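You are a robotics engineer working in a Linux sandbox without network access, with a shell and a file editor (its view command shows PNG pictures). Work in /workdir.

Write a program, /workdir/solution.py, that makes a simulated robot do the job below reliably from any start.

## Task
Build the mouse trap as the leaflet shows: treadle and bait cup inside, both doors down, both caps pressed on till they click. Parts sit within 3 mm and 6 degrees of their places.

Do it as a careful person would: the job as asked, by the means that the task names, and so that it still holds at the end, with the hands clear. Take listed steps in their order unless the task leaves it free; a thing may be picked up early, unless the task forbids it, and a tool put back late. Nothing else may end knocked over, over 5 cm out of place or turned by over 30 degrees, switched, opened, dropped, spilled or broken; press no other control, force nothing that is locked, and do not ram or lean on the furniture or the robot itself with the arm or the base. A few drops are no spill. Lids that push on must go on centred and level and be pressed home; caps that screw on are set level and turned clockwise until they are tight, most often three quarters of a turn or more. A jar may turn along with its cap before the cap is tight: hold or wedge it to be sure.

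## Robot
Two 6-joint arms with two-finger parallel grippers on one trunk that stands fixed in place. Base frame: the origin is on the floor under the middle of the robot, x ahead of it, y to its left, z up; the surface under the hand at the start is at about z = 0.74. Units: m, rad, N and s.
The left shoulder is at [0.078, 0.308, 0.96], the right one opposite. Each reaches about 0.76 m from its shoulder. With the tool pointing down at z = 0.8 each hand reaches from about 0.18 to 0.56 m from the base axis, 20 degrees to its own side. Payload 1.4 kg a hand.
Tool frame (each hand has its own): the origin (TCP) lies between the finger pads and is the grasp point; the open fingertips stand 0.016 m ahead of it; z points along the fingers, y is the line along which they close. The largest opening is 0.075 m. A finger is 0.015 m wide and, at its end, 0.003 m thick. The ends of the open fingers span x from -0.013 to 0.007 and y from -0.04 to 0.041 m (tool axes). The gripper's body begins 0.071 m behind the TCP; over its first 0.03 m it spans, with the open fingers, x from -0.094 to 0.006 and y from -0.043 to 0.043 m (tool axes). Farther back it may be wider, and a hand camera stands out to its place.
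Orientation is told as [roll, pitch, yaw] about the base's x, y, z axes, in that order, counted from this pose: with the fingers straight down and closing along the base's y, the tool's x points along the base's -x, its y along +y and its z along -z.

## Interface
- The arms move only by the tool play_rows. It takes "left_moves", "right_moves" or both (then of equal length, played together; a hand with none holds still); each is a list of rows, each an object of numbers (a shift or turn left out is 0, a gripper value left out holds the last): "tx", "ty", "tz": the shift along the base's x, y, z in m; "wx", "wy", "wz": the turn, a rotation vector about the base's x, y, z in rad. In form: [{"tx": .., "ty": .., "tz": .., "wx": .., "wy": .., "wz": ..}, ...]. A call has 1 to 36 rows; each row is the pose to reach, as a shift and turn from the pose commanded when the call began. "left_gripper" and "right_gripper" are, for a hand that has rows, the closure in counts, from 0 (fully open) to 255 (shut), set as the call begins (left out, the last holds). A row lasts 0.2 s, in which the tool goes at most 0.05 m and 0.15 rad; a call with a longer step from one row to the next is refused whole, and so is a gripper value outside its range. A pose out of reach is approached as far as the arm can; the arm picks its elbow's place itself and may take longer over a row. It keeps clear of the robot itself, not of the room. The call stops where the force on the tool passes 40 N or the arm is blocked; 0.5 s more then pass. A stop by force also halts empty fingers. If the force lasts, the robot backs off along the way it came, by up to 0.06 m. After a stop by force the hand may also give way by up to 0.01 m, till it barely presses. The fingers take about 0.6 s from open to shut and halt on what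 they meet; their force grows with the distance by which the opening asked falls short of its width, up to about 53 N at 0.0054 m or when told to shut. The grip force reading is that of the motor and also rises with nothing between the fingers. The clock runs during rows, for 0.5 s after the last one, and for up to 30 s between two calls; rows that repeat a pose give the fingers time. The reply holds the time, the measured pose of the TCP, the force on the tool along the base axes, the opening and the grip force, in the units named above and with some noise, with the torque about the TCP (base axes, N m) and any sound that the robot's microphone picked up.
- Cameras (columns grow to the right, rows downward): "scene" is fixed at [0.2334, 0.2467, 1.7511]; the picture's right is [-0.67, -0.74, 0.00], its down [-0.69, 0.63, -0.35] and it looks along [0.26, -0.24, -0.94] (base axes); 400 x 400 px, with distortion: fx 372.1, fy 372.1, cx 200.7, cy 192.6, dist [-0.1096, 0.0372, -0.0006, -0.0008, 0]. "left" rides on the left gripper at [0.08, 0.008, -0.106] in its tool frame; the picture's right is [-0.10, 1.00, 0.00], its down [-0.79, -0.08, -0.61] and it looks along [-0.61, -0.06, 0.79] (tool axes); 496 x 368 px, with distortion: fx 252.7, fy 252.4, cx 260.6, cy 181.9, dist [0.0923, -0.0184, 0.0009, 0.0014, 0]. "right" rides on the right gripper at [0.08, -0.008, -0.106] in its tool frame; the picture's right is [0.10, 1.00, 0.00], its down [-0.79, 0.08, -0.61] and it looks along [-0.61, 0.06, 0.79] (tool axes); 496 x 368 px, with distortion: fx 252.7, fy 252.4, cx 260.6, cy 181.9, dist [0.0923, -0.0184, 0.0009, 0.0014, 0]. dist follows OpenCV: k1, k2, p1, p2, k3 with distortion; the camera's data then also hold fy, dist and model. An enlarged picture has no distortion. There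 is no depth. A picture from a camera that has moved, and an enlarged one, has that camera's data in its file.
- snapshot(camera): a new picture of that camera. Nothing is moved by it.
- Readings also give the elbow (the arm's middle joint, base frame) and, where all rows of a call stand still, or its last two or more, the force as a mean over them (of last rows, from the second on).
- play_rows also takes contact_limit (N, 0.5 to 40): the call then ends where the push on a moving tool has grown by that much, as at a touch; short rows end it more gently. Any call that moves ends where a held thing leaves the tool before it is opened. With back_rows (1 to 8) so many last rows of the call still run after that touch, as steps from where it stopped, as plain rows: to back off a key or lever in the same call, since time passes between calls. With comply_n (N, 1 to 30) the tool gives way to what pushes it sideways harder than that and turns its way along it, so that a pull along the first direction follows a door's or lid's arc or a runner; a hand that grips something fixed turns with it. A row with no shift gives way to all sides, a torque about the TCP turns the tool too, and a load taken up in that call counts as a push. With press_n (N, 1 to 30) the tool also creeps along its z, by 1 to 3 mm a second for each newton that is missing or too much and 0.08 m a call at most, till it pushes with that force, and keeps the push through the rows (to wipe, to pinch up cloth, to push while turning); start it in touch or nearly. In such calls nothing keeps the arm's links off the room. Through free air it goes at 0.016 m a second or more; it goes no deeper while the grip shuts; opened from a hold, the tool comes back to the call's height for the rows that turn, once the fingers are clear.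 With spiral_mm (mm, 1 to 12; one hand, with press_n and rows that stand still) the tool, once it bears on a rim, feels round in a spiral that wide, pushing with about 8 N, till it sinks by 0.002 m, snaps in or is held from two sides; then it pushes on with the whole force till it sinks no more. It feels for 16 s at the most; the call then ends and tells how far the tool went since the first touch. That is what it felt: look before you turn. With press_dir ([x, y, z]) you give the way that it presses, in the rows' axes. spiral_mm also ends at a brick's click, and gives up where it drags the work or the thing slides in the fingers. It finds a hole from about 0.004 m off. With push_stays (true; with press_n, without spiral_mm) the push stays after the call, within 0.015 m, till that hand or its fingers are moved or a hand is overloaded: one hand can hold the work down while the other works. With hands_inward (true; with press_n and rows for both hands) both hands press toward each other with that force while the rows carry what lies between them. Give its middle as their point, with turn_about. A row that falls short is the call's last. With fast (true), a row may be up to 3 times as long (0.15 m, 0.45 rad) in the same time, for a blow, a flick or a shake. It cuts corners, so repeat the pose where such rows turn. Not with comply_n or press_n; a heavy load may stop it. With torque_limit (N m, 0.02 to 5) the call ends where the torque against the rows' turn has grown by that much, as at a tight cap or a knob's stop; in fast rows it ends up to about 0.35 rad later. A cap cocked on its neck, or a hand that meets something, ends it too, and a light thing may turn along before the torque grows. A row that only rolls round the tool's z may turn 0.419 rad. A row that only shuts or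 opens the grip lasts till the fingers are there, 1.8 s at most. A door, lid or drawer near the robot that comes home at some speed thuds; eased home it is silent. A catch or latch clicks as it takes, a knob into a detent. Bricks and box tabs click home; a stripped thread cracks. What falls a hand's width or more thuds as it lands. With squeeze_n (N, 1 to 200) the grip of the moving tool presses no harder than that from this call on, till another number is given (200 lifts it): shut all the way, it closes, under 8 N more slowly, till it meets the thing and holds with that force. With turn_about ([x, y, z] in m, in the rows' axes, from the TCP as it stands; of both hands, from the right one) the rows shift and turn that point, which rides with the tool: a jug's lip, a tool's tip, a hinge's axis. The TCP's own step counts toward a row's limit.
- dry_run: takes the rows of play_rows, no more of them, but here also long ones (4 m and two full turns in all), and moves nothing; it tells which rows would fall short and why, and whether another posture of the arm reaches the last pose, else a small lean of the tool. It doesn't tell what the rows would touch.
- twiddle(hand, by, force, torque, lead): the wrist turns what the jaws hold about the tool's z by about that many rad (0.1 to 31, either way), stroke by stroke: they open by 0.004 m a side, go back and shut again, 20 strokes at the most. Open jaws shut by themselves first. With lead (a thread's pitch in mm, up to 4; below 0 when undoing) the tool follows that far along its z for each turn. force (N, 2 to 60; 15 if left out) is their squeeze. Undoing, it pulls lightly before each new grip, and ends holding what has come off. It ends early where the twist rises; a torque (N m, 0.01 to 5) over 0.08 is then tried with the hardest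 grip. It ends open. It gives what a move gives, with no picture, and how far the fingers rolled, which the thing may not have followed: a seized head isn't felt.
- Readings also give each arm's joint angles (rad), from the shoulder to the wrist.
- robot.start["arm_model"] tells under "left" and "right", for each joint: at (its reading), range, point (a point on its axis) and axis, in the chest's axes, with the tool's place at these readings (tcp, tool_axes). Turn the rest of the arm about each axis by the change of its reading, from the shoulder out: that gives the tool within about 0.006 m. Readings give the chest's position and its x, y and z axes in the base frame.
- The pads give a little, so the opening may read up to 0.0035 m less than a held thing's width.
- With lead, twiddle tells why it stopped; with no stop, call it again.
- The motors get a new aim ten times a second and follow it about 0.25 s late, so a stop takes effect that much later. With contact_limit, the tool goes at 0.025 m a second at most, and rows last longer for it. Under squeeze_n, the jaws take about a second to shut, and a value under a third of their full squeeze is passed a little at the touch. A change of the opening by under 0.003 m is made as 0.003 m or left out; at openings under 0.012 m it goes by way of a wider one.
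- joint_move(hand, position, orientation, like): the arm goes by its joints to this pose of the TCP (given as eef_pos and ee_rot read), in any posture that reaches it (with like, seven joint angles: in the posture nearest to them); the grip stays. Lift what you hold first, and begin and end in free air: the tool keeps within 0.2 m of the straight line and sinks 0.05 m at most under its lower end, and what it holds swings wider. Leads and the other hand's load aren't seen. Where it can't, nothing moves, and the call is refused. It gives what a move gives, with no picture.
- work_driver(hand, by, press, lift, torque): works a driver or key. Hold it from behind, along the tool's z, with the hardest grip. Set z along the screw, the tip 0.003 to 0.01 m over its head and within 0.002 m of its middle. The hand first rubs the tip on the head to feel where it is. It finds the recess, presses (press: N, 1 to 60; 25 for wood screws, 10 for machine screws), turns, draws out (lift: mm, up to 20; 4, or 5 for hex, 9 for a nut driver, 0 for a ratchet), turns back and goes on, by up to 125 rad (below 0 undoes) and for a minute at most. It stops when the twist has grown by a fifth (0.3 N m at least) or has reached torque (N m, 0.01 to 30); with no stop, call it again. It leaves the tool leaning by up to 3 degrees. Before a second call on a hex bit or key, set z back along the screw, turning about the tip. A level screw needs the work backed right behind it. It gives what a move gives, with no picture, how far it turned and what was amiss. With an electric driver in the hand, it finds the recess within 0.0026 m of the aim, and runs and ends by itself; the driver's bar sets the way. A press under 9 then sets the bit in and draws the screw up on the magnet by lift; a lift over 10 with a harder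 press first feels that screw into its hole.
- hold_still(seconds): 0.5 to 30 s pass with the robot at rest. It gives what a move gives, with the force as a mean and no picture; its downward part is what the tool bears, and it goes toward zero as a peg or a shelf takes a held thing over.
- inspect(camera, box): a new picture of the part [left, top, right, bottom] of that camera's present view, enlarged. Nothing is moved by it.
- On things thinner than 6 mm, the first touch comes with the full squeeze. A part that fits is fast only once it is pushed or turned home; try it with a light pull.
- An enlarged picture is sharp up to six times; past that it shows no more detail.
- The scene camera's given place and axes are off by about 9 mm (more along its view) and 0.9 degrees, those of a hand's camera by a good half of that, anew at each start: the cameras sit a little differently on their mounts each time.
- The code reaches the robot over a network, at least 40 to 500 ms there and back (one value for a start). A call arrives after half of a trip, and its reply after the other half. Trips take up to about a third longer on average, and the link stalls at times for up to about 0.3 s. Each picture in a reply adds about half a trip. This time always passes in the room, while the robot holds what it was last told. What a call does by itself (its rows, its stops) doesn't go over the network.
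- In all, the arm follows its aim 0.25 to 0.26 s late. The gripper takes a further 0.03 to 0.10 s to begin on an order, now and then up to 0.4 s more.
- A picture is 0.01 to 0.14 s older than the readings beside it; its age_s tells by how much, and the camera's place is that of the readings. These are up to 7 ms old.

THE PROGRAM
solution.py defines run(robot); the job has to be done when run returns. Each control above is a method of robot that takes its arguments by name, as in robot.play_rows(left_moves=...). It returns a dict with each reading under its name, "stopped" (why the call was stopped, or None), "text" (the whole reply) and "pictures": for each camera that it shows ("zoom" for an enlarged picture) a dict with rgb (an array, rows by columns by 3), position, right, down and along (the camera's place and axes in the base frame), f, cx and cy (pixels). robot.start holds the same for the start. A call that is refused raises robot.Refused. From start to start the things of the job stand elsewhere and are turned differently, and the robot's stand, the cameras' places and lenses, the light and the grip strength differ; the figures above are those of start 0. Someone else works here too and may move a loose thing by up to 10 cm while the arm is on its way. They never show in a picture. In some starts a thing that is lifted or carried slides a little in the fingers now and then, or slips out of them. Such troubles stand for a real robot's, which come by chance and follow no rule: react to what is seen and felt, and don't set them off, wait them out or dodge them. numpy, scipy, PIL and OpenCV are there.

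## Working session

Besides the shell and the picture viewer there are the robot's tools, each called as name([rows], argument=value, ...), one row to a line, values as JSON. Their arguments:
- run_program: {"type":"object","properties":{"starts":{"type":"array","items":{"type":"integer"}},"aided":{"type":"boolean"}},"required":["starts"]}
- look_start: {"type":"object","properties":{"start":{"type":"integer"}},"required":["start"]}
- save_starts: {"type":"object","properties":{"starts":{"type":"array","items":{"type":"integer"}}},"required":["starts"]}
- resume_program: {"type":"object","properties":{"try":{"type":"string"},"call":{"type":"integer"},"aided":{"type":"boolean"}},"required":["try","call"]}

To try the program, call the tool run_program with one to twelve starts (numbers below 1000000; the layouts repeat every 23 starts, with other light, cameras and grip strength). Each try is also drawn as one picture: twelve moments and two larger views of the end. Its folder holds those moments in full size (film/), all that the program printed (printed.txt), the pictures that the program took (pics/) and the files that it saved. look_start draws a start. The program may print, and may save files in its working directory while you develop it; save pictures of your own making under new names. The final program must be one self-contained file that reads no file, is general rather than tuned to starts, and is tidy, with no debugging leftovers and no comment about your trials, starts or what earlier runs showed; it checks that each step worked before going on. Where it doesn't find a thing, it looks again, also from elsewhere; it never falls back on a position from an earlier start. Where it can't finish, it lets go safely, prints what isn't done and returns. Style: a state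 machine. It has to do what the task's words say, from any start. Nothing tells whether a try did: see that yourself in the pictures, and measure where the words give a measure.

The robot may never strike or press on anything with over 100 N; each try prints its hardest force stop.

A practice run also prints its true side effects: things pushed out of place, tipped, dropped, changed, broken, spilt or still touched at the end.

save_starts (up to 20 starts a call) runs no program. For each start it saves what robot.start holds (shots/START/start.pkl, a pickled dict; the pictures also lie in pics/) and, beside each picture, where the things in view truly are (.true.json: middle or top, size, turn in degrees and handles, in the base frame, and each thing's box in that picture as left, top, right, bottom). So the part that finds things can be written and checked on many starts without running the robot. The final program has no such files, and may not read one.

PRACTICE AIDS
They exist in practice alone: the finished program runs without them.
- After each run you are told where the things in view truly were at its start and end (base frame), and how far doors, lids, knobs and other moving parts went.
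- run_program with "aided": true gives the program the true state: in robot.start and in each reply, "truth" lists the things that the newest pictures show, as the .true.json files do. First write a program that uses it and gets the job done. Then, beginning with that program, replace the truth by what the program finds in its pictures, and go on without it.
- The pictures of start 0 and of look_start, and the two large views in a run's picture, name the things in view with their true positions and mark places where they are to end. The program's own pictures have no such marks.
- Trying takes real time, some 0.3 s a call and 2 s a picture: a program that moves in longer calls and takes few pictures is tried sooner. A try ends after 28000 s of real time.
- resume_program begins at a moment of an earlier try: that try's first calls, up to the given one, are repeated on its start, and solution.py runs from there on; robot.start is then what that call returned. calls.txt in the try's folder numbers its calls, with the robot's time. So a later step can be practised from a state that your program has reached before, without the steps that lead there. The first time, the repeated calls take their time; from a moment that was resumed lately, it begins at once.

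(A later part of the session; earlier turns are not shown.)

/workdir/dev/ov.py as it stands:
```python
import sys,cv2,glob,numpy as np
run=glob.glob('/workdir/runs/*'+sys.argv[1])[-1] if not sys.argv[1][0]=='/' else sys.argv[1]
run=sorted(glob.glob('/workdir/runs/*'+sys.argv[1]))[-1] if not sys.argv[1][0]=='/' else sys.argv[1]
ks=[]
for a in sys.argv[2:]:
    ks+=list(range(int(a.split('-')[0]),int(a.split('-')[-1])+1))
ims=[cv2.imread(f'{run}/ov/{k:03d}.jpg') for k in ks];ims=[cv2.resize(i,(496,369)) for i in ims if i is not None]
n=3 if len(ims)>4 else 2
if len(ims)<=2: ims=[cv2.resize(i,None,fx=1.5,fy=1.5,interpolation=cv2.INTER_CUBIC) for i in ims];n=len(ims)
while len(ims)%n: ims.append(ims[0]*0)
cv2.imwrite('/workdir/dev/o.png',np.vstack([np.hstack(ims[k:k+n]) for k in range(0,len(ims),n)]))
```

```bash
cd /workdir; cat src/c_vis.py; cat dev/inject.py dev/trace.py dev/hook.py; cat dev/ev.sh dev/n.sh dev/ed.py
```

```text
# ---------------------------------------------------------------- measuring in pictures

def sample(image, uv):
    return cv2.remap(image, uv[..., 0].astype(np.float32), uv[..., 1].astype(np.float32), cv2.INTER_LINEAR,
                     borderMode=cv2.BORDER_REPLICATE)


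class View:
    """A picture without distortion.

    T is the camera's pose as the robot reports it. Poses are told in the camera's frame till the view is placed.
    """

    def __init__(self, picture):
        self.rgb, self.f = picture["rgb"], picture["f"]
        self.centre = np.array([picture["cx"], picture["cy"]]) - 0.5
        self.size = np.array(self.rgb.shape[1::-1])
        if "dist" in picture:
            K = np.array([[self.f, 0, self.centre[0]], [0, self.f, self.centre[1]], [0, 0, 1]])
            lens = K.copy()
            lens[1, 1] = picture["fy"]
            self.rgb = cv2.undistort(self.rgb, lens, np.array(picture["dist"], float), None, K)
        u, _, vt = np.linalg.svd(np.array([picture["right"], picture["down"], picture["along"]]).T)
        self.T = pose(u @ vt, picture["position"])
        self.tone = np.sqrt(self.rgb.astype(np.float32) + 6)
        self.blind = np.zeros(self.rgb.shape[:2], np.uint8)
        self.cache, self.at = {}, np.eye(4)

    def placed(self, camera):
        """The same view for poses that are told in the world's frame."""
        view = copy(self)
        view.at = inv(camera)
        return view

    def pixels(self, points):
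        return self.centre + self.f * points[..., :2] / np.maximum(points[..., 2:], 1e-3)

    def rays(self, uv):
        uv = np.asarray(uv, float)
        return np.concatenate([(uv - self.centre) / self.f, np.ones(uv.shape[:-1] + (1,))], -1)

    def shows(self, uv, margin=0):
        return (uv >= margin).all(-1) & (uv <= self.size - 1 - margin).all(-1)

    def tints(self, blur):
        """Redness, blueness and lightness of each pixel."""
        if ("tints", blur) not in self.cache:
            light = np.log(cv2.GaussianBlur(self.rgb.astype(np.float32), (0, 0), blur) + 8)
            self.cache["tints", blur] = cv2.transform(light, np.array([[3, -3, 0], [0, -3, 3], [1, 1, 1]]) / 3)
        return self.cache["tints", blur]

    def smooth(self, blur):
        if blur not in self.cache:
            self.cache[blur] = cv2.GaussianBlur(self.tone, (0, 0), blur)
        return self.cache[blur]

    def field(self, blur):
        """Edge direction, as a doubled angle, times a strength that saturates."""
        if ("field", blur) not in self.cache:
            gx, gy = (cv2.Sobel(self.smooth(1.0), -1, 1 - k, k) / 8 for k in (0, 1))
            xx, yy, xy = (gx * gx).sum(2), (gy * gy).sum(2), (gx * gy).sum(2)
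            F = np.dstack([xx - yy, 2 * xy]) / (xx + yy + 0.03)[..., None]
            self.cache["field", blur] = cv2.GaussianBlur(F, (0, 0), blur) * max(1.0, blur / 1.5)
        return self.cache["field", blur]


def outline(view, shape, T, screens=()):
    """The visible edge points of a shape at pose T.

    screens lists (shape, pose, grow) of what may hide it. Returns each point's index, place in the shape,
    pixel, normal in the picture and the colour cue that holds across it.
    """
    T, screens = view.at @ T, [(other, view.at @ at, grow) for other, at, grow in screens]
    eye = inv(T)[:3, 3]
    P, facing, rim, side = shape.contour(eye)
    C = apply(T, P)
    uv = view.pixels(C)
    i = np.flatnonzero(facing & (C[:, 2] > 0.02) & view.shows(uv, 3))
    i = i[view.blind[uv[i, 1].astype(int), uv[i, 0].astype(int)] == 0]
    sharp = P + shape.radius * (shape.n1 + shape.n2)
    if shape.solids:
        i = i[~shape.hides(eye, sharp[i] + 0.5 * MM * unit(eye - sharp[i]), -shape.depth) | (shape.limb[i] == WIRE)]
    for other, at, grow in screens:
        back, rays = inv(at), unit(C[i])
        near = np.linalg.norm(np.cross(rays, apply(at, other.middle)), axis=1) < other.size / 2 + grow
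        near[near] = other.hides(back[:3, 3], apply(back, C[i[near]] - (0.5 * MM + 2 * grow) * rays[near]), grow)
        i = i[~near]
    along = view.pixels(C[i] + 1e-4 * shape.tangent[i] @ T[:3, :3].T) - uv[i]
    long = np.linalg.norm(along, axis=1) > 0.25e-4 * view.f / C[i, 2]
    i, along = i[long], unit(along[long])
    normal = np.c_[along[:, 1], -along[:, 0]]
    outward = view.pixels(C[i] + 1e-4 * side[i] @ T[:3, :3].T) - uv[i]
    normal *= np.where((outward * normal).sum(1) < 0, -1, 1)[:, None]
    cue = shape.cues[i] * rim[i, None]
    if shape.one_colour and shape.solids:
        beside = sharp[i] + 0.7 * MM * side[i]
        cue[shape.hides(eye, beside + 0.3 * unit(beside - eye), 0.1 * MM - shape.depth)] = 0
    return i, P[i], uv[i], normal, cue


def crossings(view, uv, normal, cue, width, wire):
    """The four strongest edges or wires that cross each normal near its point: offsets in pixels and strengths."""
    blur = 0.7 if width < 2 else 1.2 if width < 5 else 2.0
    step = max(0.5, blur / 2)
    count = int((2.5 * width + 1) / step) + 2
    s = step * np.arange(-count, count + 1)
    line, along = uv[:, None] + s[:, None] * normal[:, None], np.c_[-normal[:, 1], normal[:, 0]][:, None]
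    a, b, c = (sample(view.smooth(blur), line + k * 1.5 * blur * along) for k in (-1, 0, 1))
    profile = (a + b + c) / 3
    slope = np.linalg.norm(profile[:, 2:] - profile[:, :-2], axis=2) / (2 * step)
    if wire.any():
        k = np.arange(1, 2 * count)
        left, right = (profile[wire][:, k] - profile[wire][:, np.clip(k + d, 0, 2 * count)] for d in (-4, 4))
        slope[wire] = np.sqrt(np.maximum((left * right).sum(2), 0)) / (4 * step)
    before, mid, after = slope[:, :-2], slope[:, 1:-1], slope[:, 2:]
    askew = np.linalg.norm(c - a, axis=2)[:, 2:-2] / (3 * blur)
    level = mid * max(blur, 1.0)
    power = level ** 2 / (level ** 2 + 0.15 ** 2) * (1 + 0.1 * np.minimum(level, 2)) / 1.2
    power *= (mid > before) & (mid >= after) & (askew < 0.6 * mid)
    change = np.log(profile[:, :-4] / profile[:, 4:])
    power *= np.clip(1 + 6 * (change * cue[:, None]).sum(2) / (np.linalg.norm(change, axis=2) + 0.01), 0.2, 1)
    offset = s[2:-2] + step * np.clip(0.5 * (before - after) / np.minimum(before - 2 * mid + after, -1e-6), -0.5, 0.5)
    best = np.argsort(-power, axis=1)[:, :4]
    return np.take_along_axis(offset, best, 1), np.take_along_axis(power, best, 1)


def slopes(view, T, P, normal):
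    """How each point moves along its normal with a small motion of the shape in its own frame."""
    C = apply(T, P)
    g = np.c_[normal, -(normal * C[:, :2]).sum(1) / C[:, 2]] * (view.f / C[:, 2:]) @ T[:3, :3]
    return np.c_[g, np.cross(P, g)]


class Match:
    """A fitted pose, its information matrix, the share of edge points that agree, and their number."""

    def __init__(self, T, information, quality, count):
        self.T, self.information, self.quality, self.count = T, information, quality, count


def fit(views, shape, T, prior, screens=(), widths=(4, 2.5, 1.5, 1), mean=None):
    """Moves pose T till the shape's edges lie on those of the pictures, held to mean by the prior."""
    mean = T if mean is None else mean
    for width in widths:
        found = []
        for view in views:
            i, P, uv, normal, cue = outline(view, shape, T, screens)
            if len(i):
                offset, power = crossings(view, uv, normal, cue, width, shape.limb[i] == WIRE)
                found.append((view, P, normal, (uv * normal).sum(1)[:, None] + offset, power, shape.weight[i]))
        if not found:
            return Match(T, prior, 0.0, 0)
        for _ in range(5):
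            H, b, agree, count = prior.copy(), -prior @ log6(inv(mean) @ T), 0.0, 0.0
            for view, P, normal, goal, power, weight in found:
                error = goal - (view.pixels(apply(view.at @ T, P)) * normal).sum(1)[:, None]
                like = power * np.exp(-0.5 * (error / width) ** 2)
                share = like / (like.sum(1, keepdims=True) + 0.15) * weight.clip(0)[:, None] / (2 * width ** 2)
                J = slopes(view, view.at @ T, P, normal)
                H += J.T @ (J * share.sum(1)[:, None])
                b += J.T @ (share * error).sum(1)
                agree += weight @ (power * np.exp(-0.5 * (error / 1.2) ** 2)).max(1)
                count += weight.clip(1e-6).sum()
            T = T @ exp6(np.linalg.solve(H, b))
    return Match(T, H, agree / count, count)


def window(image, low, high):
    """The part of an image between two pixels, black beyond its border."""
    M = np.array([[1, 0, -low[0]], [0, 1, -low[1]]], float)
    return cv2.warpAffine(image, M, (int(high[0] - low[0]), int(high[1] - low[1])), flags=cv2.INTER_NEAREST)


def slide(view, shape, T, reach, screens=(), blur=2.0):
    """The best shift of a shape in the picture within reach pixels, and how well the edges agree there."""
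    i, _, uv, n, _ = outline(view, shape, T, screens)
    if len(i) < 8:
        return np.zeros(2), 0.0
    reach, p = int(reach), np.rint(uv).astype(int)
    low, high, weight = p.min(0), p.max(0) + 1, shape.weight[i] / np.abs(shape.weight[i]).sum()
    kernel = np.zeros((high[1] - low[1], high[0] - low[0], 2), np.float32)
    np.add.at(kernel, (p[:, 1] - low[1], p[:, 0] - low[0]),
              np.c_[n[:, 0] ** 2 - n[:, 1] ** 2, 2 * n[:, 0] * n[:, 1]] * weight[:, None])
    score = cv2.matchTemplate(window(view.field(blur), low - reach, high + reach), kernel, cv2.TM_CCORR)
    _, best, _, at = cv2.minMaxLoc(score)
    return np.array(at, float) - reach, best


def swung(view, shape, T, offset):
    """Pose T swung about the camera so that the shape moves by offset in the picture."""
    uv = np.clip(view.pixels(apply(T, shape.points.mean(0))), 0, view.size)
    return exp6(np.r_[0, 0, 0, np.cross(unit(view.rays(uv)), unit(view.rays(uv + offset)))]) @ T


def glided(view, shape, T, offset, normal):
    """Pose T moved in the plane with that normal so that the shape moves by offset in the picture."""
    middle = apply(T, shape.points.mean(0))
    ray = view.rays(view.pixels(middle) + offset)
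    return shift(*(ray * (normal @ middle) / (normal @ ray) - middle)) @ T


def stitched(whole, tiles, scale=2.4):
    """One sharp view made of enlarged tiles, each brought to the exposure of the whole picture."""
    coarse = View(whole)
    big = dict(tiles[0], f=scale * coarse.f, cx=scale * whole["cx"] + 50, cy=scale * whole["cy"] + 50)
    size = tuple(int(scale * n) + 100 for n in coarse.size)

    def spread(rgb, f, cx, cy):
        k = big["f"] / f
        M = np.array([[k, 0, big["cx"] - 0.5 - k * (cx - 0.5)], [0, k, big["cy"] - 0.5 - k * (cy - 0.5)]])
        return cv2.warpAffine(rgb.astype(np.float32), M, size)

    ground = spread(coarse.rgb, coarse.f, whole["cx"], whole["cy"])
    total, weight = 1e-3 * ground, np.full(ground.shape[:2], 1e-3, np.float32)
    for tile in tiles:
        lens = tile["f"], tile["cx"], tile["cy"]
        fade = np.outer(*(np.minimum(np.arange(n), np.arange(n)[::-1]) for n in tile["rgb"].shape[:2]))
        rgb, fade = spread(tile["rgb"], *lens), spread(fade, *lens)
        a, b = (image[::4, ::4][fade[::4, ::4] > 0] for image in (ground, rgb))
        both = (np.minimum(a, b).min(1) > 20) & (np.maximum(a, b).max(1) < 240)
        if both.any():
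            total += fade[..., None] * cv2.transform(rgb, np.diag(np.median(a[both] / b[both], axis=0)))
            weight += fade
    view = View(dict(big, rgb=np.clip(total / weight[..., None], 0, 255).astype(np.uint8)))
    view.blind[weight < 1] = 1
    return view


def silhouette(view, solids, T, low=(0, 0), size=None):
    """Mask of solids, given by their corners, at pose T in the camera's frame, in a window that begins at low."""
    mask = np.zeros((view.size if size is None else size)[::-1], np.uint8)
    for corners in solids:
        C = apply(T, corners)
        if C[:, 2].max() > 0.01:
            uv = np.clip(view.pixels(C) - low, -2e4, 2e4)
            cv2.fillConvexPoly(mask, cv2.convexHull(np.rint(8 * uv).astype(np.int32)), 1, 8, 3)
    return mask


class Weave:
    """Where a picture shows wire mesh. Its edges fit in many places, a cell apart, but its outline in only one."""

    def __init__(self, view, shape, T, screens):
        depth = max(np.percentile(apply(T, shape.hull)[:, 2], 15), 0.08)
        self.view, self.shape, self.cell = view, shape, MESH * MM * view.f / depth
        slope = np.sqrt(sum((cv2.Sobel(view.smooth(0.8), -1, 1 - k, k) / 8) ** 2 for k in (0, 1)).sum(2))
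        grain, disc = np.percentile(slope, 25), cv2.getStructuringElement(cv2.MORPH_ELLIPSE, [int(1.1 * self.cell) | 1] * 2)
        edges = np.clip((slope - 4 * grain) / (0.1 + grain), 0, 1)
        self.odds = 3 * cv2.morphologyEx(edges, cv2.MORPH_CLOSE, disc) - 2
        self.odds[cv2.dilate(sum(silhouette(view, other.corners, at) for other, at, _ in screens), disc) > 0] = 0

    def score(self, T):
        return self.odds[silhouette(self.view, self.shape.corners, T) > 0].sum() / self.cell ** 2

    def cover(self, T, prior):
        """Pose T moved, as the prior allows, till the shape covers the mesh."""
        spread, u = np.linalg.cholesky(np.linalg.inv(prior)), np.zeros(6)
        for step in (1, 1, 1, 1, 0.5, 0.5, 0.25):
            for axis in step * np.eye(6):
                u = max((u, u - axis, u + axis), key=lambda u: self.score(T @ exp6(spread @ u)) - 0.1 * u @ u)
        return T @ exp6(spread @ u)

    def fit(self, T, prior, screens):
        T = self.cover(T, prior)
        return max((fit([self.view], self.shape, T @ shift(cells * MESH * MM), prior, screens, (3.5, 2.5, 1.5, 1), T)
                    for cells in (0, -0.5, 0.5, -1, 1)), key=lambda match: match.quality + 0.02 * self.score(match.T))

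# ---- practice only: let things go while they are carried, to exercise the recovery
_INJ = {}
def _injecting(s, name):
    inner = _Rec.__getattr__(s, name)
    if name != 'play_rows': return inner
    def call(**k):
        job = _G.get('job'); side = 'left' if 'left_moves' in k else 'right'
        hand = job and job.hands[side == 'right']; rows = k[side + '_moves']
        if 'rng' not in _INJ:
            _INJ['rng'] = rng = np.random.default_rng(int(abs(s.start['left_eef_pos'][0] * 1e4 + s.start['right_eef_pos'][1] * 1e7)) + _SALT)
            _INJ['todo'] = list(rng.choice(_KINDS, _COUNT, replace=False)); note('INJECT plan', _INJ['todo'])
        if not (hand and hand.load and hand.load.kind.name in _INJ['todo'] and _G.get('state') in _STATES and len(rows) > 3) or _INJ['rng'].random() > _CHANCE:
            return inner(**k)
        _INJ['todo'].remove(hand.load.kind.name)
        n = int(_INJ['rng'].integers(1, len(rows) - 1))
        inner(**{side + '_moves': rows[:n]})
        rel = []
        for r in rows[n:n + 3]:
            a, b = (np.array([x[c] for c in ('tx', 'ty', 'tz', 'wx', 'wy', 'wz')]) for x in (rows[n - 1], r))
            rel.append(dict(zip(('tx', 'ty', 'tz', 'wx', 'wy', 'wz'), np.r_[b[:3] - a[:3], (Rotation.from_rotvec(b[3:]) * Rotation.from_rotvec(a[3:]).inv()).as_rotvec()].tolist())))
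        inner(**{side + '_moves': rel, side + '_gripper': max(0, int(255 * (1 - (hand.width + 0.016) / OPEN)))})
        r = dict(inner(**{side + '_moves': [{'tx': 0}] * 7, side + '_gripper': 255})); r['stopped'] = 'injected'
        note('INJECTED', hand.load.kind.name, _G['state'], np.round(r[side + '_eef_pos'], 3), 'w', r[side + '_width'])
        return r
    return call
class _Inj(_Rec):
    __getattr__ = _injecting
_run2 = run
def run(robot): _run2(_Inj(robot))

# ---- tracing
import functools as _ft
_G['shots'] = []; _G['truth'] = {}
def _draw(view, shape, T, screens, T0=None):
    im = np.ascontiguousarray(np.clip(view.rgb[:, :, ::-1] * 1.4, 0, 255).astype(np.uint8))
    i, X_, uv, n, _ = outline(view, shape, T, screens)
    for p, m in zip(uv, n):
        t = np.array([-m[1], m[0]]) * 0.7
        cv2.line(im, tuple(np.rint((p - t) * 16).astype(int).tolist()), tuple(np.rint((p + t) * 16).astype(int).tolist()), (255, 0, 255), 1, cv2.LINE_AA, 4)
    return np.ascontiguousarray(im[::-1, ::-1])
_fit = fit
def fit(views, shape, T, prior, screens=(), widths=(4, 2.5, 1.5, 1), mean=None):
    m = _fit(views, shape, T, prior, screens, widths, mean)
    m.dbg = (views, shape, screens, T if mean is None else mean); _G['last'] = m
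    return m
_best = best_of
def best_of(ms):
    m = _best(ms); _G['last'] = m; _G['all'] = ms
    return m
def _shot(tag):
    m = _G.get('last')
    if m is None: return ''
    views, shape, screens, mean = m.dbg
    _os.makedirs('ov', exist_ok=True); _G['k'] += 1
    im = _draw(views[0], shape, m.T, screens)
    cv2.putText(im, '%d c%d %s q%.2f' % (_G['k'], _G['n'], tag, m.quality), (4, 16), 0, 0.5, (0, 255, 255), 1, cv2.LINE_AA)
    cv2.imwrite('ov/%03d.jpg' % _G['k'], im, [cv2.IMWRITE_JPEG_QUALITY, 88])
    sd = np.sqrt(np.diag(np.linalg.inv(m.information)))
    return '#%d q%.2f n%d d%s sd(%.1f %.1f %.1f|%.1f %.1f %.1f)' % (_G['k'], m.quality, m.count, mmdeg(inv(mean) @ m.T), *(sd[:3] / MM), *(sd[3:] / DEG))
def _wrap(cls, name, after):
    f = getattr(cls, name)
    @_ft.wraps(f)
    def g(self, *a, **k):
        r = f(self, *a, **k); after(self, r, *a, **k); return r
    setattr(cls, name, g)
def _truth(job_robot, kind, T):
    c = [t for t in (job_robot.truth or []) if t['name'].split()[-1] == kind.name]
    if not c: return ''
    p = apply(T, kind.shape.middle)
    t = min(c, key=lambda t: np.hypot(*(p[:2] - t['centre'][:2]))); f = 360 / kind.folds
    return ' truth%s yaw%.0f' % (np.round((p - t['centre']) / MM, 1), (yaw_of(T) / DEG - t['yaw'] + f / 2) % f - f / 2)
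_wrap(Eyes, 'measure_fingers', lambda s, r, h, reach: note(' fingers', _shot('fingers')))
_wrap(Eyes, 'measure_board', lambda s, r, h, *a, **k: note(' board', _shot('board'), 'FAIL' if r is None else _truth(s.robot, BOARD, r)))
_wrap(Eyes, 'measure_loose', lambda s, r, h, th, *a: th.kind is BOARD or note(' loose', _shot('loose'), 'FAIL' if r is None else _truth(s.robot, th.kind, r)))
_wrap(Eyes, 'measure_held', lambda s, r, h: note(' held', _shot('held'), 'w%.1f' % (h.width / MM), _truth(s.robot, h.load.kind, h.tool() @ h.hold)))
_wrap(Eyes, 'sees_seated', lambda s, r, h, seat, local: note(' built', seat.kind.name, _shot('built'), 'ok' if r else 'FAIL'))
_wrap(Weave, 'fit', lambda s, r, *a: _G.update(last=r))
_wrap(Eyes, 'find_board', lambda s, r, *a: note(' scene board', r and _truth(s.robot, BOARD, s.world.board.T)))
_wrap(Eyes, 'take_stock', lambda s, r, *a: note(' stock', [t.kind.name + _truth(s.robot, t.kind, t.T) for t in s.world.of(*PARTS)], 'missing', [k.name for k in s.world.missing()]))
_wrap(World, 'forget', lambda s, r, th: note(' forget', th.kind.name))
_wrap(Hand, 'settle', lambda s, r, T, via=(): note(' settle', mmdeg(np.r_[s.tool()[:3, 3] - T[:3, 3], log6(inv(T) @ s.tool())[3:]]), 'looks', s.looks))
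_wrap(Hand, 'descend', lambda s, r, T: note(' descend %.1f' % (r / MM), mmdeg(np.r_[s.tool()[:3, 3] - T[:3, 3], log6(inv(T) @ s.tool())[3:]]), 'lags', _G['lags'][-8:], 'F', s.force))
_wrap(Hand, 'press', lambda s, r, T, f: note(' press', f, mmdeg(np.r_[s.tool()[:3, 3] - T[:3, 3], log6(inv(T) @ s.tool())[3:]]), 'F', s.force, s.heard))
_G['lags'] = []
_wrap(Hand, 'play', lambda s, r, *a, **k: _G['lags'].append(round(float(s.tool()[2, 3] - s.aimed()[2, 3]) / MM, 1)))
_wrap(Hand, 'grip', lambda s, r, w, *a: note(' grip %.1f -> %.1f' % (w / MM, s.width / MM)))
_rd = Hand.read
def _read(s, reply):
    _rd(s, reply); s.force = reply.get(s.name + '_ft_force')
Hand.read = _read
_wrap(Job, 'sight_goal', lambda s, r, **k: note('  off', mmdeg(inv(s.goal) @ s.place.hand.tool() @ s.place.hand.hold), 'side %.2f up %.2f' % tuple(np.array(s.off_goal()) / MM), 'F', s.place.hand.force))
def _mv(s, r):
    if r: note('MOVE', r[0].thing.kind.name, r[0].hand.name, 'lean %.0f' % (np.arccos(-r[0].grip.G[2, 2]) / DEG), 'w%.0f' % (r[0].grip.width / MM), 'cost %.1f %.1f' % (r[0].cost, r[1].cost), r[0].T[:2, 3], '->', 'seat' if r[1].seat else r[1].T[:2, 3])
_wrap(Planner, 'next_move', _mv)
def _state(name):
    f = getattr(Job, name)
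    @_ft.wraps(f)
    def g(self):
        note(name.upper(), 'cpu %.0f' % _tm.process_time()); _G['state'] = name
        try: return f(self)
        except Trouble as t: note('TROUBLE', t); raise
    setattr(Job, name, g)
import re as _re, inspect as _ins
for _n, _f in list(vars(Job).items()):
    if callable(_f) and _f.__code__.co_argcount == 1 and not hasattr(_f, '__wrapped__') and _n not in ('run', 'off_goal', 'astray') and not _ins.isgeneratorfunction(_f): _state(_n)

def _hunt(s, r, near, likely=()):
    _os.makedirs('hunts', exist_ok=True); _G['h'] = _G.get('h', 0) + 1
    js = sorted(_G['js'], key=lambda j: -j[0]); _G['js'] = []
    ims = []
    for v in s.views:
        T = js[0][2] if js else None
        im = _draw(v, s.kind.shape, T, s.screens) if T is not None else v.rgb[::-1, ::-1, ::-1].copy()
        c = v.size - v.pixels(apply(v.at, apply(T, s.kind.shape.middle) if r is not None else np.r_[near[:2], 0.76])); h = 250 if r is not None else 480
        ims.append(cv2.resize(window(im, c - h, c + h), (500, 500), interpolation=cv2.INTER_AREA))
    cv2.imwrite('hunts/%d.jpg' % _G['h'], np.hstack(ims))
    _pk.dump(dict(kind=s.kind.name, near=near, likely=likely, T=r, table=(t := s.sights[0].table).cells, things=[(th.kind.name, th.T) for th in _G['job'].world.things[1:]], built=[(st.kind.name, T) for st, T in _G['job'].world.built.items()],
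        sights=[dict(png=cv2.imencode('.png', g.view.rgb)[1].tobytes(), blind=cv2.imencode('.png', g.view.blind)[1].tobytes(), f=g.view.f, centre=g.view.centre, camera=g.camera) for g in s.sights]), open('hunts/%d.pkl' % _G['h'], 'wb'))
    note(' HUNTED', _G['h'], s.kind.name, [(round(float(j[0])), round(float(j[1]), 2)) for j in js[:4]], 'NONE' if r is None else 'at %s up %s low %.1f' % (r[:3, 3].round(3), r[2, :3].round(2), (lowest(s.kind.shape, r) - TABLE_Z) / MM) + _truth(_G['job'].robot, s.kind, r))
_G['js'] = []
_wrap(Hunt, 'judged', lambda s, r, T: _G['js'].append(r))
_wrap(Hunt, 'search', _hunt)
_wrap(Job, '__init__', lambda s, r, robot: _G.update(job=s))

# ======================================================== development hook (not part of the final program)
import pickle as _pk, os as _os, time as _tm, traceback as _tb
np.set_printoptions(precision=4, suppress=True, linewidth=200)
class _Rec:
    def __init__(s, robot):
        s._r = robot; s.start = robot.start; s.Refused = robot.Refused; s.n = 0; s.truth = robot.start.get('truth')
        s.f = open('log.pks', 'wb'); s._put('start', {}, robot.start)
    def _put(s, name, k, r):
        if isinstance(r, dict):
            r = dict(r); r['pictures'] = {c: {**p, 'rgb': cv2.imencode('.png', p['rgb'], [cv2.IMWRITE_PNG_COMPRESSION, 1])[1].tobytes()} for c, p in r.get('pictures', {}).items()}
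        _pk.dump((name, k, r), s.f); s.f.flush()
    def __getattr__(s, name):
        def call(**k):
            s.n += 1; _G['n'] = s.n
            try: r = getattr(s._r, name)(**k)
            except s.Refused as e:
                s._put(name, k, 'refused: ' + str(e)); note('REFUSED', name, e); raise
            s._put(name, k, r)
            if r.get('truth'): s.truth = r['truth']
            if 'time' in r: _G['t'] = r['time']
            if r.get('stopped'): note('STOP', r['stopped'][:110])
            extra = {a: b for a, b in r.items() if not a.startswith(('left_', 'right_', 'chest', 'stop', 'time', 'text', 'pictures', 'truth')) and 'times; it has' not in a and 'joints allow' not in a and a != 'taken'}
            if extra: note('EXTRA', str(extra)[:300])
            return r
        return call
_G = {'n': 0, 't': 0, 'f': None, 'k': 0}
def note(*a):
    if _G['f'] is None: _G['f'] = open('notes.txt', 'w')
    print('[%d %.0fs]' % (_G['n'], _G['t']), *a, file=_G['f'], flush=True)
def mmdeg(T):
    d = log6(T) if np.ndim(T) == 2 else T
    return '(%.2f %.2f %.2f | %.2f %.2f %.2f)' % (*(d[:3] / MM), *(d[3:] / DEG))
_run = run
def run(robot):
    t0 = _tm.process_time()
    try: _run(robot if isinstance(robot, _Rec) or type(robot).__name__ == "Replay" else _Rec(robot))
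    except Exception:
        note(_tb.format_exc()); print(_tb.format_exc()[-600:])
    print('calls', _G['n'], 'cpu %.0f' % (_tm.process_time() - t0))
#!/bin/bash
# ev.sh RUN : events after the first drop or trouble
for f in /workdir/runs/*$1*/notes.txt; do echo "== $f"; grep -E "MOVE|TROUBLE|HUNTED|INJECT|REFUSED|EXTRA|REROUTE|UNJAM|WITHDRAW|GIVE_UP|Error|FAIL" $f | grep -v -E "'heard': '(snap|thud)'}" | sed -E 's/ sd\([^)]*\)//; s/ cpu [0-9]+//; s/ d\([^)]*\)//; s/ [0-9]+s\]/]/; s/np\.str_//g; s/ lean / /; s/ cost//; s/  +/ /g; s/\), \([0-9]+, [0-9.]+\), \([0-9]+, [0-9.]+\)\]/)]/' | awk -v all=${2:-0} '{ if ($2!="MOVE" || hot>0 || all) print; if ($2!="MOVE") hot=2; else hot-- }' | cut -c1-150; done
#!/bin/bash
# n.sh RUN N : the last N notes
f=$(ls -d /workdir/runs/*$1 | tail -1)
tail -n ${2:-20} $f/notes.txt | sed -E 's/ sd\([^)]*\)//; s/ cpu [0-9]+//' | cut -c1-${3:-170}
def sub(f,a,b,n=1):
    f=f if '/' in f else [x for x in __import__('glob').glob('/workdir/src/*.py') if x.split('/')[-1].startswith(f)][0]
    s=open(f).read()
    assert s.count(a)>=1,(f,a)
    assert n==0 or s.count(a)==1,('many',f,a)
    open(f,'w').write(s.replace(a,b))
def between(f,a,b,new):
    f=f if '/' in f else [x for x in __import__('glob').glob('/workdir/src/*.py') if x.split('/')[-1].startswith(f)][0]
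    s=open(f).read();i=s.index(a);j=s.index(b,i) if b else len(s)
    open(f,'w').write(s[:i]+new+s[j:])
```

```bash
cd /workdir; grep -H "slipped out" runs/01[3-9]*/notes.txt runs/02*/notes.txt | sed -E 's/runs\///; s/\/notes.txt//; s/TROUBLE the //; s/ has slipped.*//' | awk '{print $1,$3}' | tr '\n' ';'; echo; dev/ev.sh 021_start59 | head -60
```

```text
019_start48:[277 guide;019_start48:[394 guide;019_start49:[148 treadle;019_start50:[445 door;019_start50:[519 door;019_start50:[911 door;019_start50:[1029 door;021_start54:[229 cup;021_start54:[709 cap;021_start55:[344 tunnel;021_start55:[659 door;021_start56:[132 treadle;021_start56:[607 cap;021_start57:[81 handle;021_start57:[151 cap;021_start57:[221 board;021_start57:[347 cup;021_start57:[535 guide;021_start58:[274 guide;021_start58:[788 tunnel;021_start59:[114 board;021_start59:[280 guide;021_start59:[355 guide;021_start59:[1158 guide;
== /workdir/runs/021_start59/notes.txt
[0] INJECT plan [('handle'), ('guide')]
[60] MOVE treadle right 12 w4 0.0 0.0 [ 0.4262 -0.1234] -> [ 0.425 -0.4 ]
[97] MOVE board left 5 w6 0.3 0.1 [0.5255 0.1213] -> [0.35 0. ]
[114] TROUBLE the board has slipped out of the fingers
[129] MOVE board left 5 w6 0.3 0.0 [0.5224 0.1212] -> [0.35 0. ]
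[161] MOVE treadle right 12 w4 0.0 0.0 [ 0.4261 -0.3999] -> seat
[199] UNJAM
[217] MOVE cup left 12 w24 0.0 0.0 [0.3721 0.177 ] -> seat
[259] MOVE guide left 12 w16 0.0 0.0 [0.3563 0.321 ] -> seat
[280] INJECTED guide carry [0.345 0.09 0.925] w 0.0
[280] TROUBLE the guide has slipped out of the fingers
[336] HUNTED 1 guide [(291, 0.71), (291, 0.71)] at [0.364 0.145 0.744] up [-0. 0. 1.] low 3.5 truth[ 3.3 -6.6 3.7] yaw-1
[336] MOVE guide left 12 w16 0.0 0.0 [0.3641 0.1454] -> seat
[355] TROUBLE the guide has slipped out of the fingers
[432] HUNTED 2 guide [(302, 0.77), (301, 0.77)] at [0.347 0.078 0.762] up [0.92 0.04 0.39] low 12.1 truth[ 4.1 -8.7 -4.1] yaw5
[432] MOVE guide left 12 w16 0.0 0.2 [0.4881 0.3741] -> seat
[478] UNJAM
[500] UNJAM
[511] REROUTE
[540] UNJAM
[554] REROUTE
[584] UNJAM
[598] REROUTE
[619] MOVE guide left 0 w16 0.1 0.8 [0.4258 0.2026] -> seat
[663] UNJAM
[685] UNJAM
[707] UNJAM
[709] REROUTE
[738] UNJAM
[760] UNJAM
[765] REROUTE
[794] UNJAM
[802] REROUTE
[823] MOVE guide left 12 w16 0.0 0.0 [0.4233 0.1999] -> seat
[867] UNJAM
[889] UNJAM
[891] REROUTE
[920] UNJAM
[925] REROUTE
[955] UNJAM
[960] REROUTE
[981] MOVE guide left 12 w16 0.0 0.1 [0.473 0.1754] -> seat
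[1028] UNJAM
[1050] UNJAM
[1055] REROUTE
[1084] UNJAM
[1106] UNJAM
[1111] REROUTE
[1140] UNJAM
[1154] REROUTE
[1158] TROUBLE the guide has slipped out of the fingers
[1197] built treadle #452 q0.63 n207 FAIL
[1217] board #458 q0.00 n0 FAIL
[1229] board #459 q0.00 n0 FAIL
[1239] HUNTED 3 guide [(294, 0.68), (293, 0.68)] at [0.458 0.19 0.736] up [0.01 0. 1. ] low -3.9 truth[ 4.9 -4.4 -3.8] yaw0
[1239] MOVE guide left 12 w16 0.0 0.6 [0.4581 0.1899] -> seat
[1281] UNJAM
[1303] UNJAM
[1308] REROUTE
```

```bash
cd /workdir; awk '/^\[43[2-9]|^\[4[4-9][0-9]|^\[50[0-9]|^\[51[01]/' runs/021_start59/notes.txt | sed -E 's/ sd\([^)]*\)//; s/ cpu [0-9]+//' | cut -c1-175 | head -80
```

```text
[432 573s]  HUNTED 2 guide [(302, 0.77), (301, 0.77), (301, 0.77), (300, 0.77)] at [0.347 0.078 0.762] up [0.92 0.04 0.39] low 12.1 truth[ 4.1 -8.7 -4.1] yaw5
[432 573s] PLAN
[432 573s] MOVE guide left lean 12 w16 cost 0.0 0.2 [0.4881 0.3741] -> seat
[432 573s] APPROACH
[433 609s]  grip 35.0 -> 35.0
[436 613s]  loose #93 q0.73 n221 d(-3.01 -0.06 -1.86 | -0.15 0.74 1.22)  truth[ 0.5 -4.5 -1.9] yaw-0
[436 613s] GRASP
[437 618s]  settle (0.42 -2.60 1.58 | -0.18 0.13 -0.01) looks 0
[438 618s]  loose #94 q0.79 n305 d(0.21 0.82 -1.47 | -0.36 0.50 0.15)  truth[ 1.4 -4.4 -1.5] yaw-0
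[439 620s]  settle (-0.34 1.80 -1.00 | 0.15 -0.22 -0.13) looks 1
[440 620s]  loose #95 q0.76 n245 d(-0.57 -0.35 -2.05 | -0.40 0.38 -0.22)  truth[ 1.  -3.8 -2. ] yaw-0
[447 628s]  descend 0.4 (-0.20 0.86 0.39 | 0.13 0.08 -0.16) lags [-1.0, 0.0, -0.1, -0.1, 0.3, 1.0, 0.2, 0.4] F [-0.2, -1.0, -0.1]
[448 630s]  grip 0.0 -> 15.1
[448 630s] LIFT
[450 634s]  held #96 q0.75 n232 d(0.57 0.85 -0.08 | 0.09 -0.49 0.28) w15.1  truth[ 1.2 -5.8 -0.7] yaw-0
[450 634s] CARRY
[452 638s]  board #97 q0.73 n729 d(0.06 -0.25 0.77 | -0.05 0.06 0.00)  truth[ 3.3 -7.   0.6] yaw-0
[453 638s]  held #98 q0.74 n231 d(0.04 -0.02 -0.05 | -0.04 -0.02 -0.15) w15.1  truth[ 4.1 -6.5  0.9] yaw0
[454 642s]  settle (-0.58 0.98 0.83 | -0.32 -0.03 0.18) looks 0
[456 642s]  held #99 q0.75 n230 d(0.17 -0.03 -0.04 | -0.06 -0.06 -0.32) w15.1  truth[ 4.  -7.2 -0.7] yaw-1
[456 642s]  board #100 q0.71 n1307 d(-0.39 -0.27 0.05 | -0.01 0.09 -0.05)  truth[ 3.3 -7.3 -0.1] yaw-0
[456 642s]   off (-1.61 -0.94 30.40 | 0.00 0.39 -0.24) side 2.10 up 30.40 F [-1.0, 1.4, -0.5]
[456 642s] LINE_UP
[457 645s]  settle (-0.93 1.19 1.55 | -0.46 0.39 0.19) looks 1
[459 645s]  held #101 q0.74 n227 d(0.08 -0.06 -0.02 | -0.07 0.01 -0.31) w15.1  truth[ 3.7 -7.1 -1. ] yaw-0
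[459 645s]  board #102 q0.71 n1260 d(-0.52 0.27 -0.43 | 0.08 0.09 0.01)  truth[ 2.9 -7.4 -0.5] yaw-0
[459 645s]   off (-1.99 -1.01 16.51 | -0.31 0.57 -0.13) side 2.36 up 16.51 F [0.7, 0.8, 3.1]
[460 648s]  settle (0.35 -0.51 3.69 | 0.21 0.06 -0.22) looks 2
[462 648s]  held #103 q0.76 n231 d(0.05 -0.08 -0.01 | -0.07 0.04 -0.33) w15.1  truth[ 3.6 -7.4 -1.3] yaw-0
[462 648s]  board #104 q0.71 n1256 d(-0.30 0.26 -0.59 | 0.06 0.05 -0.02)  truth[ 2.9 -7.2 -0.7] yaw-0
[462 648s]   off (0.96 0.20 18.32 | -0.08 -0.25 0.19) side 1.14 up 18.32 F [0.8, 0.0, 9.8]
[463 650s]  settle (-0.49 -1.07 2.93 | 0.36 0.10 0.27) looks 1
[465 650s]  held #105 q0.73 n222 d(-0.10 -0.74 0.08 | -0.54 0.17 -0.32) w15.1  truth[ 3.5 -7.7 -1.1] yaw-1
[465 650s]  board #106 q0.71 n1266 d(-0.33 0.83 -1.02 | 0.13 -0.03 -0.10)  truth[ 2.4 -7.3 -1.1] yaw-0
[465 650s]   off (1.29 -0.81 17.87 | -0.51 -0.24 -0.25) side 1.73 up 17.87 F [0.1, 1.3, 16.0]
[466 653s]  settle (0.74 -1.02 1.88 | 0.34 -0.68 -0.15) looks 1
[468 653s]  held #107 q0.67 n222 d(-0.52 -1.96 0.03 | -0.89 0.42 0.02) w15.1  truth[ 3.2 -7.5 -2.6] yaw0
[468 653s]  board #108 q0.71 n1215 d(-0.60 1.30 -1.95 | 0.20 -0.07 -0.08)  truth[ 1.9 -7.5 -2. ] yaw-0
[468 653s]   off (0.69 0.89 17.26 | 0.41 -0.16 0.40) side 1.47 up 17.26 F [-0.7, 1.0, 21.9]
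[469 656s]  settle (1.29 5.38 -2.70 | -1.60 0.11 -0.03) looks 1
[471 656s]  held #109 q0.70 n223 d(-0.36 -2.05 0.13 | -1.05 0.32 -0.12) w15.1  truth[ 3.8 -7.6 -1.9] yaw-0
[471 656s]  board #110 q0.70 n1127 d(-0.38 0.40 -1.08 | 0.27 0.18 0.07)  truth[ 2.8 -7.2 -1.1] yaw-0
[471 656s]   off (-7.16 0.06 11.49 | -0.19 1.69 0.09) side 7.28 up 11.47 F [-3.4, 1.4, 16.1]
[471 656s] INSERT
[476 663s]  descend 7.0 (-3.14 5.46 7.01 | -1.18 0.70 0.59) lags [2.9, 1.9, -2.7, -0.7, 2.2, 3.7, 3.9, 7.0] F [-2.9, 3.4, 35.4]
[478 663s]  held #111 q0.76 n213 d(-0.53 -1.59 0.41 | -1.17 0.45 -0.16) w15.1  truth[-0.7 -6.2 -8. ] yaw-1
[478 663s]  board #112 q0.69 n1068 d(0.26 5.71 -8.24 | 1.26 -0.25 -0.19)  truth[-1.9 -5.6 -8.3] yaw-0
[478 663s]   off (-6.51 0.77 10.86 | 0.19 0.99 -0.08) side 6.62 up 10.87 F [-2.9, 3.4, 35.4]
[478 663s] UNJAM
[480 667s] LINE_UP
[481 669s]  settle (2.01 -2.06 9.25 | 1.43 -0.76 -0.29) looks 1
[483 669s]  held #113 q0.75 n216 d(0.27 -0.47 0.04 | -0.43 -0.14 -0.29) w15.1  truth[ 2.3 -8.1 -2. ] yaw-1
[483 669s]  board #114 q0.71 n1274 d(-2.45 1.35 -1.72 | 0.23 -0.04 -0.27)  truth[ 1.8 -7.4 -1.7] yaw-1
[483 669s]   off (1.39 -1.92 17.63 | -0.71 -1.39 -0.25) side 2.49 up 17.64 F [0.0, 1.7, 19.2]
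[484 672s]  settle (-0.98 -0.51 2.41 | -0.34 0.07 0.13) looks 1
[486 672s]  held #115 q0.76 n230 d(0.31 -1.49 0.18 | -1.20 -0.15 -0.36) w15.1  truth[ 3.2 -7.  -2.6] yaw-1
[486 672s]  board #116 q0.70 n1232 d(0.55 1.32 -2.37 | 0.32 -0.12 -0.00)  truth[ 2.4 -6.2 -2.4] yaw-0
[486 672s]   off (1.32 -2.36 17.64 | -0.73 0.26 -0.27) side 2.81 up 17.65 F [-0.9, 1.7, 25.5]
[487 675s]  settle (0.59 3.41 -3.75 | -0.68 -0.12 0.38) looks 1
[489 675s]  held #117 q0.75 n216 d(0.32 -1.48 0.38 | -1.21 -0.21 -0.17) w15.1  truth[ 2.8 -8.7 -2.2] yaw-0
[489 675s]  board #118 q0.67 n1119 d(-1.34 2.33 -1.68 | 0.29 0.06 -0.21)  truth[ 1.4 -8.1 -1.7] yaw-1
[489 675s]   off (-6.37 1.05 10.62 | 0.08 0.86 0.19) side 6.65 up 10.61 F [-1.2, 2.5, 22.7]
[490 678s]  settle (-0.38 1.43 -3.05 | -0.73 0.07 -0.15) looks 1
[492 678s]  held #119 q0.76 n217 d(0.42 -1.43 0.37 | -1.18 -0.27 -0.28) w15.1  truth[ 3.1 -8.6 -1.2] yaw-0
[492 678s]  board #120 q0.65 n1206 d(-5.36 1.74 -0.55 | 0.25 0.21 0.26)  truth[ 2.5 -8.4 -0.6] yaw-0
[492 678s]   off (-6.52 -0.28 10.61 | -0.08 0.76 -0.22) side 6.76 up 10.58 F [-2.4, 2.3, 13.5]
[493 681s]  settle (0.37 1.71 -3.00 | -0.07 0.25 0.19) looks 1
[495 681s]  held #121 q0.75 n215 d(0.03 -1.34 0.37 | -1.13 -0.05 0.05) w15.1  truth[ 3.3 -8.7 -0.3] yaw-0
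[495 681s]  board #122 q0.61 n1211 d(-4.62 0.36 0.12 | 0.02 0.33 -0.02)  truth[ 2.9 -8.2  0. ] yaw-0
[495 681s]   off (-6.12 -0.68 11.04 | -0.41 0.47 0.17) side 6.37 up 11.01 F [-0.9, 2.1, 2.2]
[495 681s] INSERT
[498 686s]  descend 12.5 (-0.97 3.77 12.52 | -1.07 0.26 0.43) lags [9.2, 2.4, -3.7, -3.0, -3.0, 0.3, 2.7, 5.5] F [-1.8, 3.5, 19.5]
[500 686s]  held #123 q0.76 n205 d(0.17 -1.20 0.33 | -1.04 -0.09 -0.17) w15.1  truth[ 2.3 -9.2 -1.8] yaw-1
[500 686s]  board #124 q0.61 n1193 d(-3.75 1.87 -1.23 | 0.36 0.30 -0.23)  truth[ 1.5 -9.2 -1.3] yaw-0
[500 686s]   off (-5.97 -0.14 10.83 | 0.16 1.09 -0.18) side 6.19 up 10.80 F [-1.8, 3.5, 19.5]
[500 686s] UNJAM
[502 689s] LINE_UP
[503 691s]  settle (-0.34 -1.14 4.79 | 0.66 -0.26 0.13) looks 1
[505 691s]  held #125 q0.74 n219 d(-0.22 -0.31 0.01 | -0.26 0.12 0.18) w15.1  truth[ 2.9 -8.9 -0.3] yaw-1
[505 691s]  board #126 q0.64 n1279 d(-4.21 0.84 -0.15 | 0.10 0.18 -0.04)  truth[ 2.4 -8.7 -0.3] yaw-0
```

```bash
cd /workdir; python dev/ov.py 021_start59 100 106 110 114; ls runs/021_start59/
```

```text
calls.txt
film
film.png
hunts
log.pks
notes.txt
ov
pics
printed.txt
solution.py
```

View /workdir/dev/o.png

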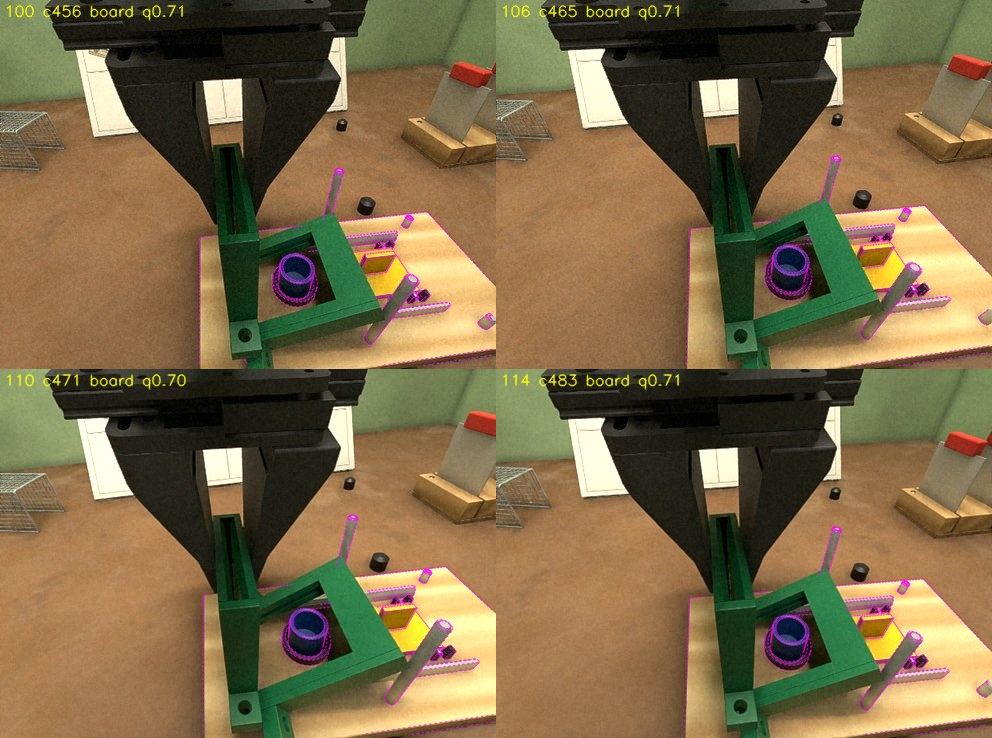

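```bash
cd /workdir; grep -H -B1 "slipped out" runs/019*/notes.txt runs/02*/notes.txt | grep -v "slipped out" | grep -v '^--' | sed -E 's/runs\///; s/\/notes.txt//' | cut -c1-120; cat dev/lib.py; cat dev/wl.py dev/t7.py
```

```text
019_start48-[277 426s] EXTRA {'heard': 'thud'}
019_start48-[394 596s] STOP stopped in row 11 (right hand): the held thing left the tool; the commanded pose is now the 
019_start49-[148 218s] STOP stopped in row 12 (right hand): the held thing left the tool; the commanded pose is now the 
019_start50-[445 539s] STOP stopped in row 8 (right hand): the held thing left the tool; the commanded pose is now the m
019_start50-[519 642s] EXTRA {'heard': 'thud'}
019_start50-[911 1141s] EXTRA {'heard': 'thud'}
019_start50-[1029 1277s] EXTRA {'heard': 'thud'}
021_start54-[229 388s] INJECTED cup carry [ 0.44  -0.04   0.881] w 0.0
021_start54-[709 1050s] INJECTED cap carry [ 0.405 -0.019  0.876] w 0.0
021_start55-[344 455s] INJECTED tunnel carry [ 0.419 -0.026  0.915] w 0.0
021_start55-[659 810s] INJECTED door carry [0.425 0.027 0.956] w 0.0
021_start56-[132 166s] INJECTED treadle carry [ 0.376 -0.153  0.875] w 0.0
021_start56-[607 747s] INJECTED cap carry [ 0.329 -0.168  0.909] w 0.0
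021_start57-[81 165s] INJECTED handle carry [ 0.45  -0.28   0.923] w 0.0
021_start57-[151 287s] EXTRA {'heard': 'thud'}
021_start57-[221 404s] EXTRA {'heard': 'thud'}
021_start57-[347 634s] INJECTED cup carry [ 0.426 -0.028  0.844] w 0.0
021_start57-[535 982s] STOP stopped in row 14 (left hand): the held thing left the tool; the commanded pose is now the m
021_start58-[274 376s] INJECTED guide carry [0.489 0.258 0.928] w 0.0
021_start58-[788 1045s] INJECTED tunnel carry [0.558 0.172 0.911] w 0.0
021_start59-[114 180s] STOP stopped in row 11 (left hand): the held thing left the tool; the commanded pose is now the m
021_start59-[280 418s] INJECTED guide carry [0.345 0.09  0.925] w 0.0
021_start59-[355 520s] STOP stopped in row 3 (left hand): the held thing left the tool; the commanded pose is now the me
021_start59-[1158 1476s] EXTRA {'heard': 'thud'}
import os
os.environ["OMP_NUM_THREADS"]=os.environ["OPENBLAS_NUM_THREADS"]="1"
import glob
for _f in sorted(glob.glob('/workdir/src/*.py'))+['/workdir/dev/dbg.py']: exec(compile(open(_f).read(),_f,'exec'))
exec(open('/workdir/dev/lib.py').read())
K={k.name:k for k in PARTS+(BOARD,LEAFLET)}
class R: pass
def world(s):
    d=pickle.load(open(f'/workdir/dev/sv/{s}.pkl','rb'));r=R();r.start=d['start'];cal=Calibration(np.eye(4));hands=[Hand(r,n,cal) for n in SIDE]
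    for h in hands: h.q=REST.copy()
    W=World();f=f'/workdir/dev/sv/{s}.room'
    if not os.path.exists(f):
        w=View(d['whole']);tb=Table();tb.take_in(w,w.T);v=stitched(d['whole'],d['tiles']);si=Sight(v,v.T,tb);L=si.search(LEAFLET);si.cover(LEAFLET.shape,L);B=si.search(BOARD)
        tB=truepose([t for t in d['things'] if 'board' in t['name']][0]);T=inv(v.T)@B
        m=fit([v],BOARD.shape,T,belief(15,1),widths=(4,3,2,1.2,1));cam=tB@inv(m.T);tb=Table();tb.take_in(w,cam)
        pickle.dump((tb.cells,Sight(v,cam,tb).search(LEAFLET)),open(f,'wb'))
    cells,L=pickle.load(open(f,'rb'));W.table.include(cells);W.add(LEAFLET,L)
    for t in d['things']:
        k=K.get(t['name'].split()[-1])
        if k and k is not LEAFLET:
            th=W.add(k,truepose(t))
            if k is BOARD: W.board=th
    return W,hands,Planner(W,hands),cal
exec(open('/workdir/dev/wl.py').read())
def why(W,h,goal,o):
    st=h.joints();print('start',st.round(2),'goal',goal.round(2),'other',o.joints().round(2))
    for sh in (0,0.4):
        way=np.array([st,st,goal,goal]);way[1:3,1:4]+=sh*(TUCKED-way[1:3,1:4])
        print(sh,[([t.kind.name[:3] for t in W.in_way(h.name,q,h.bodies(),[h.load],0.0)],[t.kind.name[:3] for t in W.in_way(h.name,q,h.bodies(),[h.load],0.016)],int(arms_apart(h.name,q,o.name,o.joints())),round(min(lowest(s,forward(h.name,q)@at) for s,at in h.bodies()),3)) for x,y in zip(way,way[1:]) if sh or x is not y and np.abs(x-y).max()>0 for q in np.linspace(x,y,6)])
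S=[int(a) for a in sys.argv[1:]] or range(23)
for s in S:
    W,hands,P,cal=world(s);out='';t0=time.time();n=0
    while W.open_seats() and n<25:
        for x in hands: x.q=REST.copy();x.load=None
        n+=1;mv=P.next_move()
        if not mv: out+=' STUCK at '+W.open_seats()[0].kind.name;break
        a,b=mv;th=a.thing;h=a.hand;o=[x for x in hands if x is not h][0]
        o.q=W.parking(o.name)
        rt='';h.width=a.opening
        if W.route(h,a.way[-1],o) is None: rt+='!a'
        h.q=a.way[-1]-cal.error(h.name,a.way[-1]);h.load=th;h.hold=inv(a.grip.after.G);h.width=a.grip.width
        if W.route(h,b.way[-1],o) is None: rt+='!b'
        out+=' %s:%s%.0f%s%s%s'%(th.kind.name[:3],h.name[0].upper(),np.arccos(-a.grip.G[2,2])/DEG,'s'*(a.grip.after is not a.grip),'(%.1f,%.1f)'%(a.cost,b.cost) if max(a.cost,b.cost)>1.2 else '',rt)
        th.stand=None
        if b.seat: W.forget(th); W.build_in(b.seat,b.local)
        else:
            out+='>[%.2f %.2f %.0f]'%(*b.T[:2,3],yaw_of(inv(a.T)@b.T)/DEG)
            if th is W.board: out+='from[%.2f %.2f]'%tuple(a.T[:2,3]);th.T=b.T;P.board_moves+=1
            else: th.T=b.T
    print(s,'%.0fs'%(time.time()-t0),out,flush=True)
```

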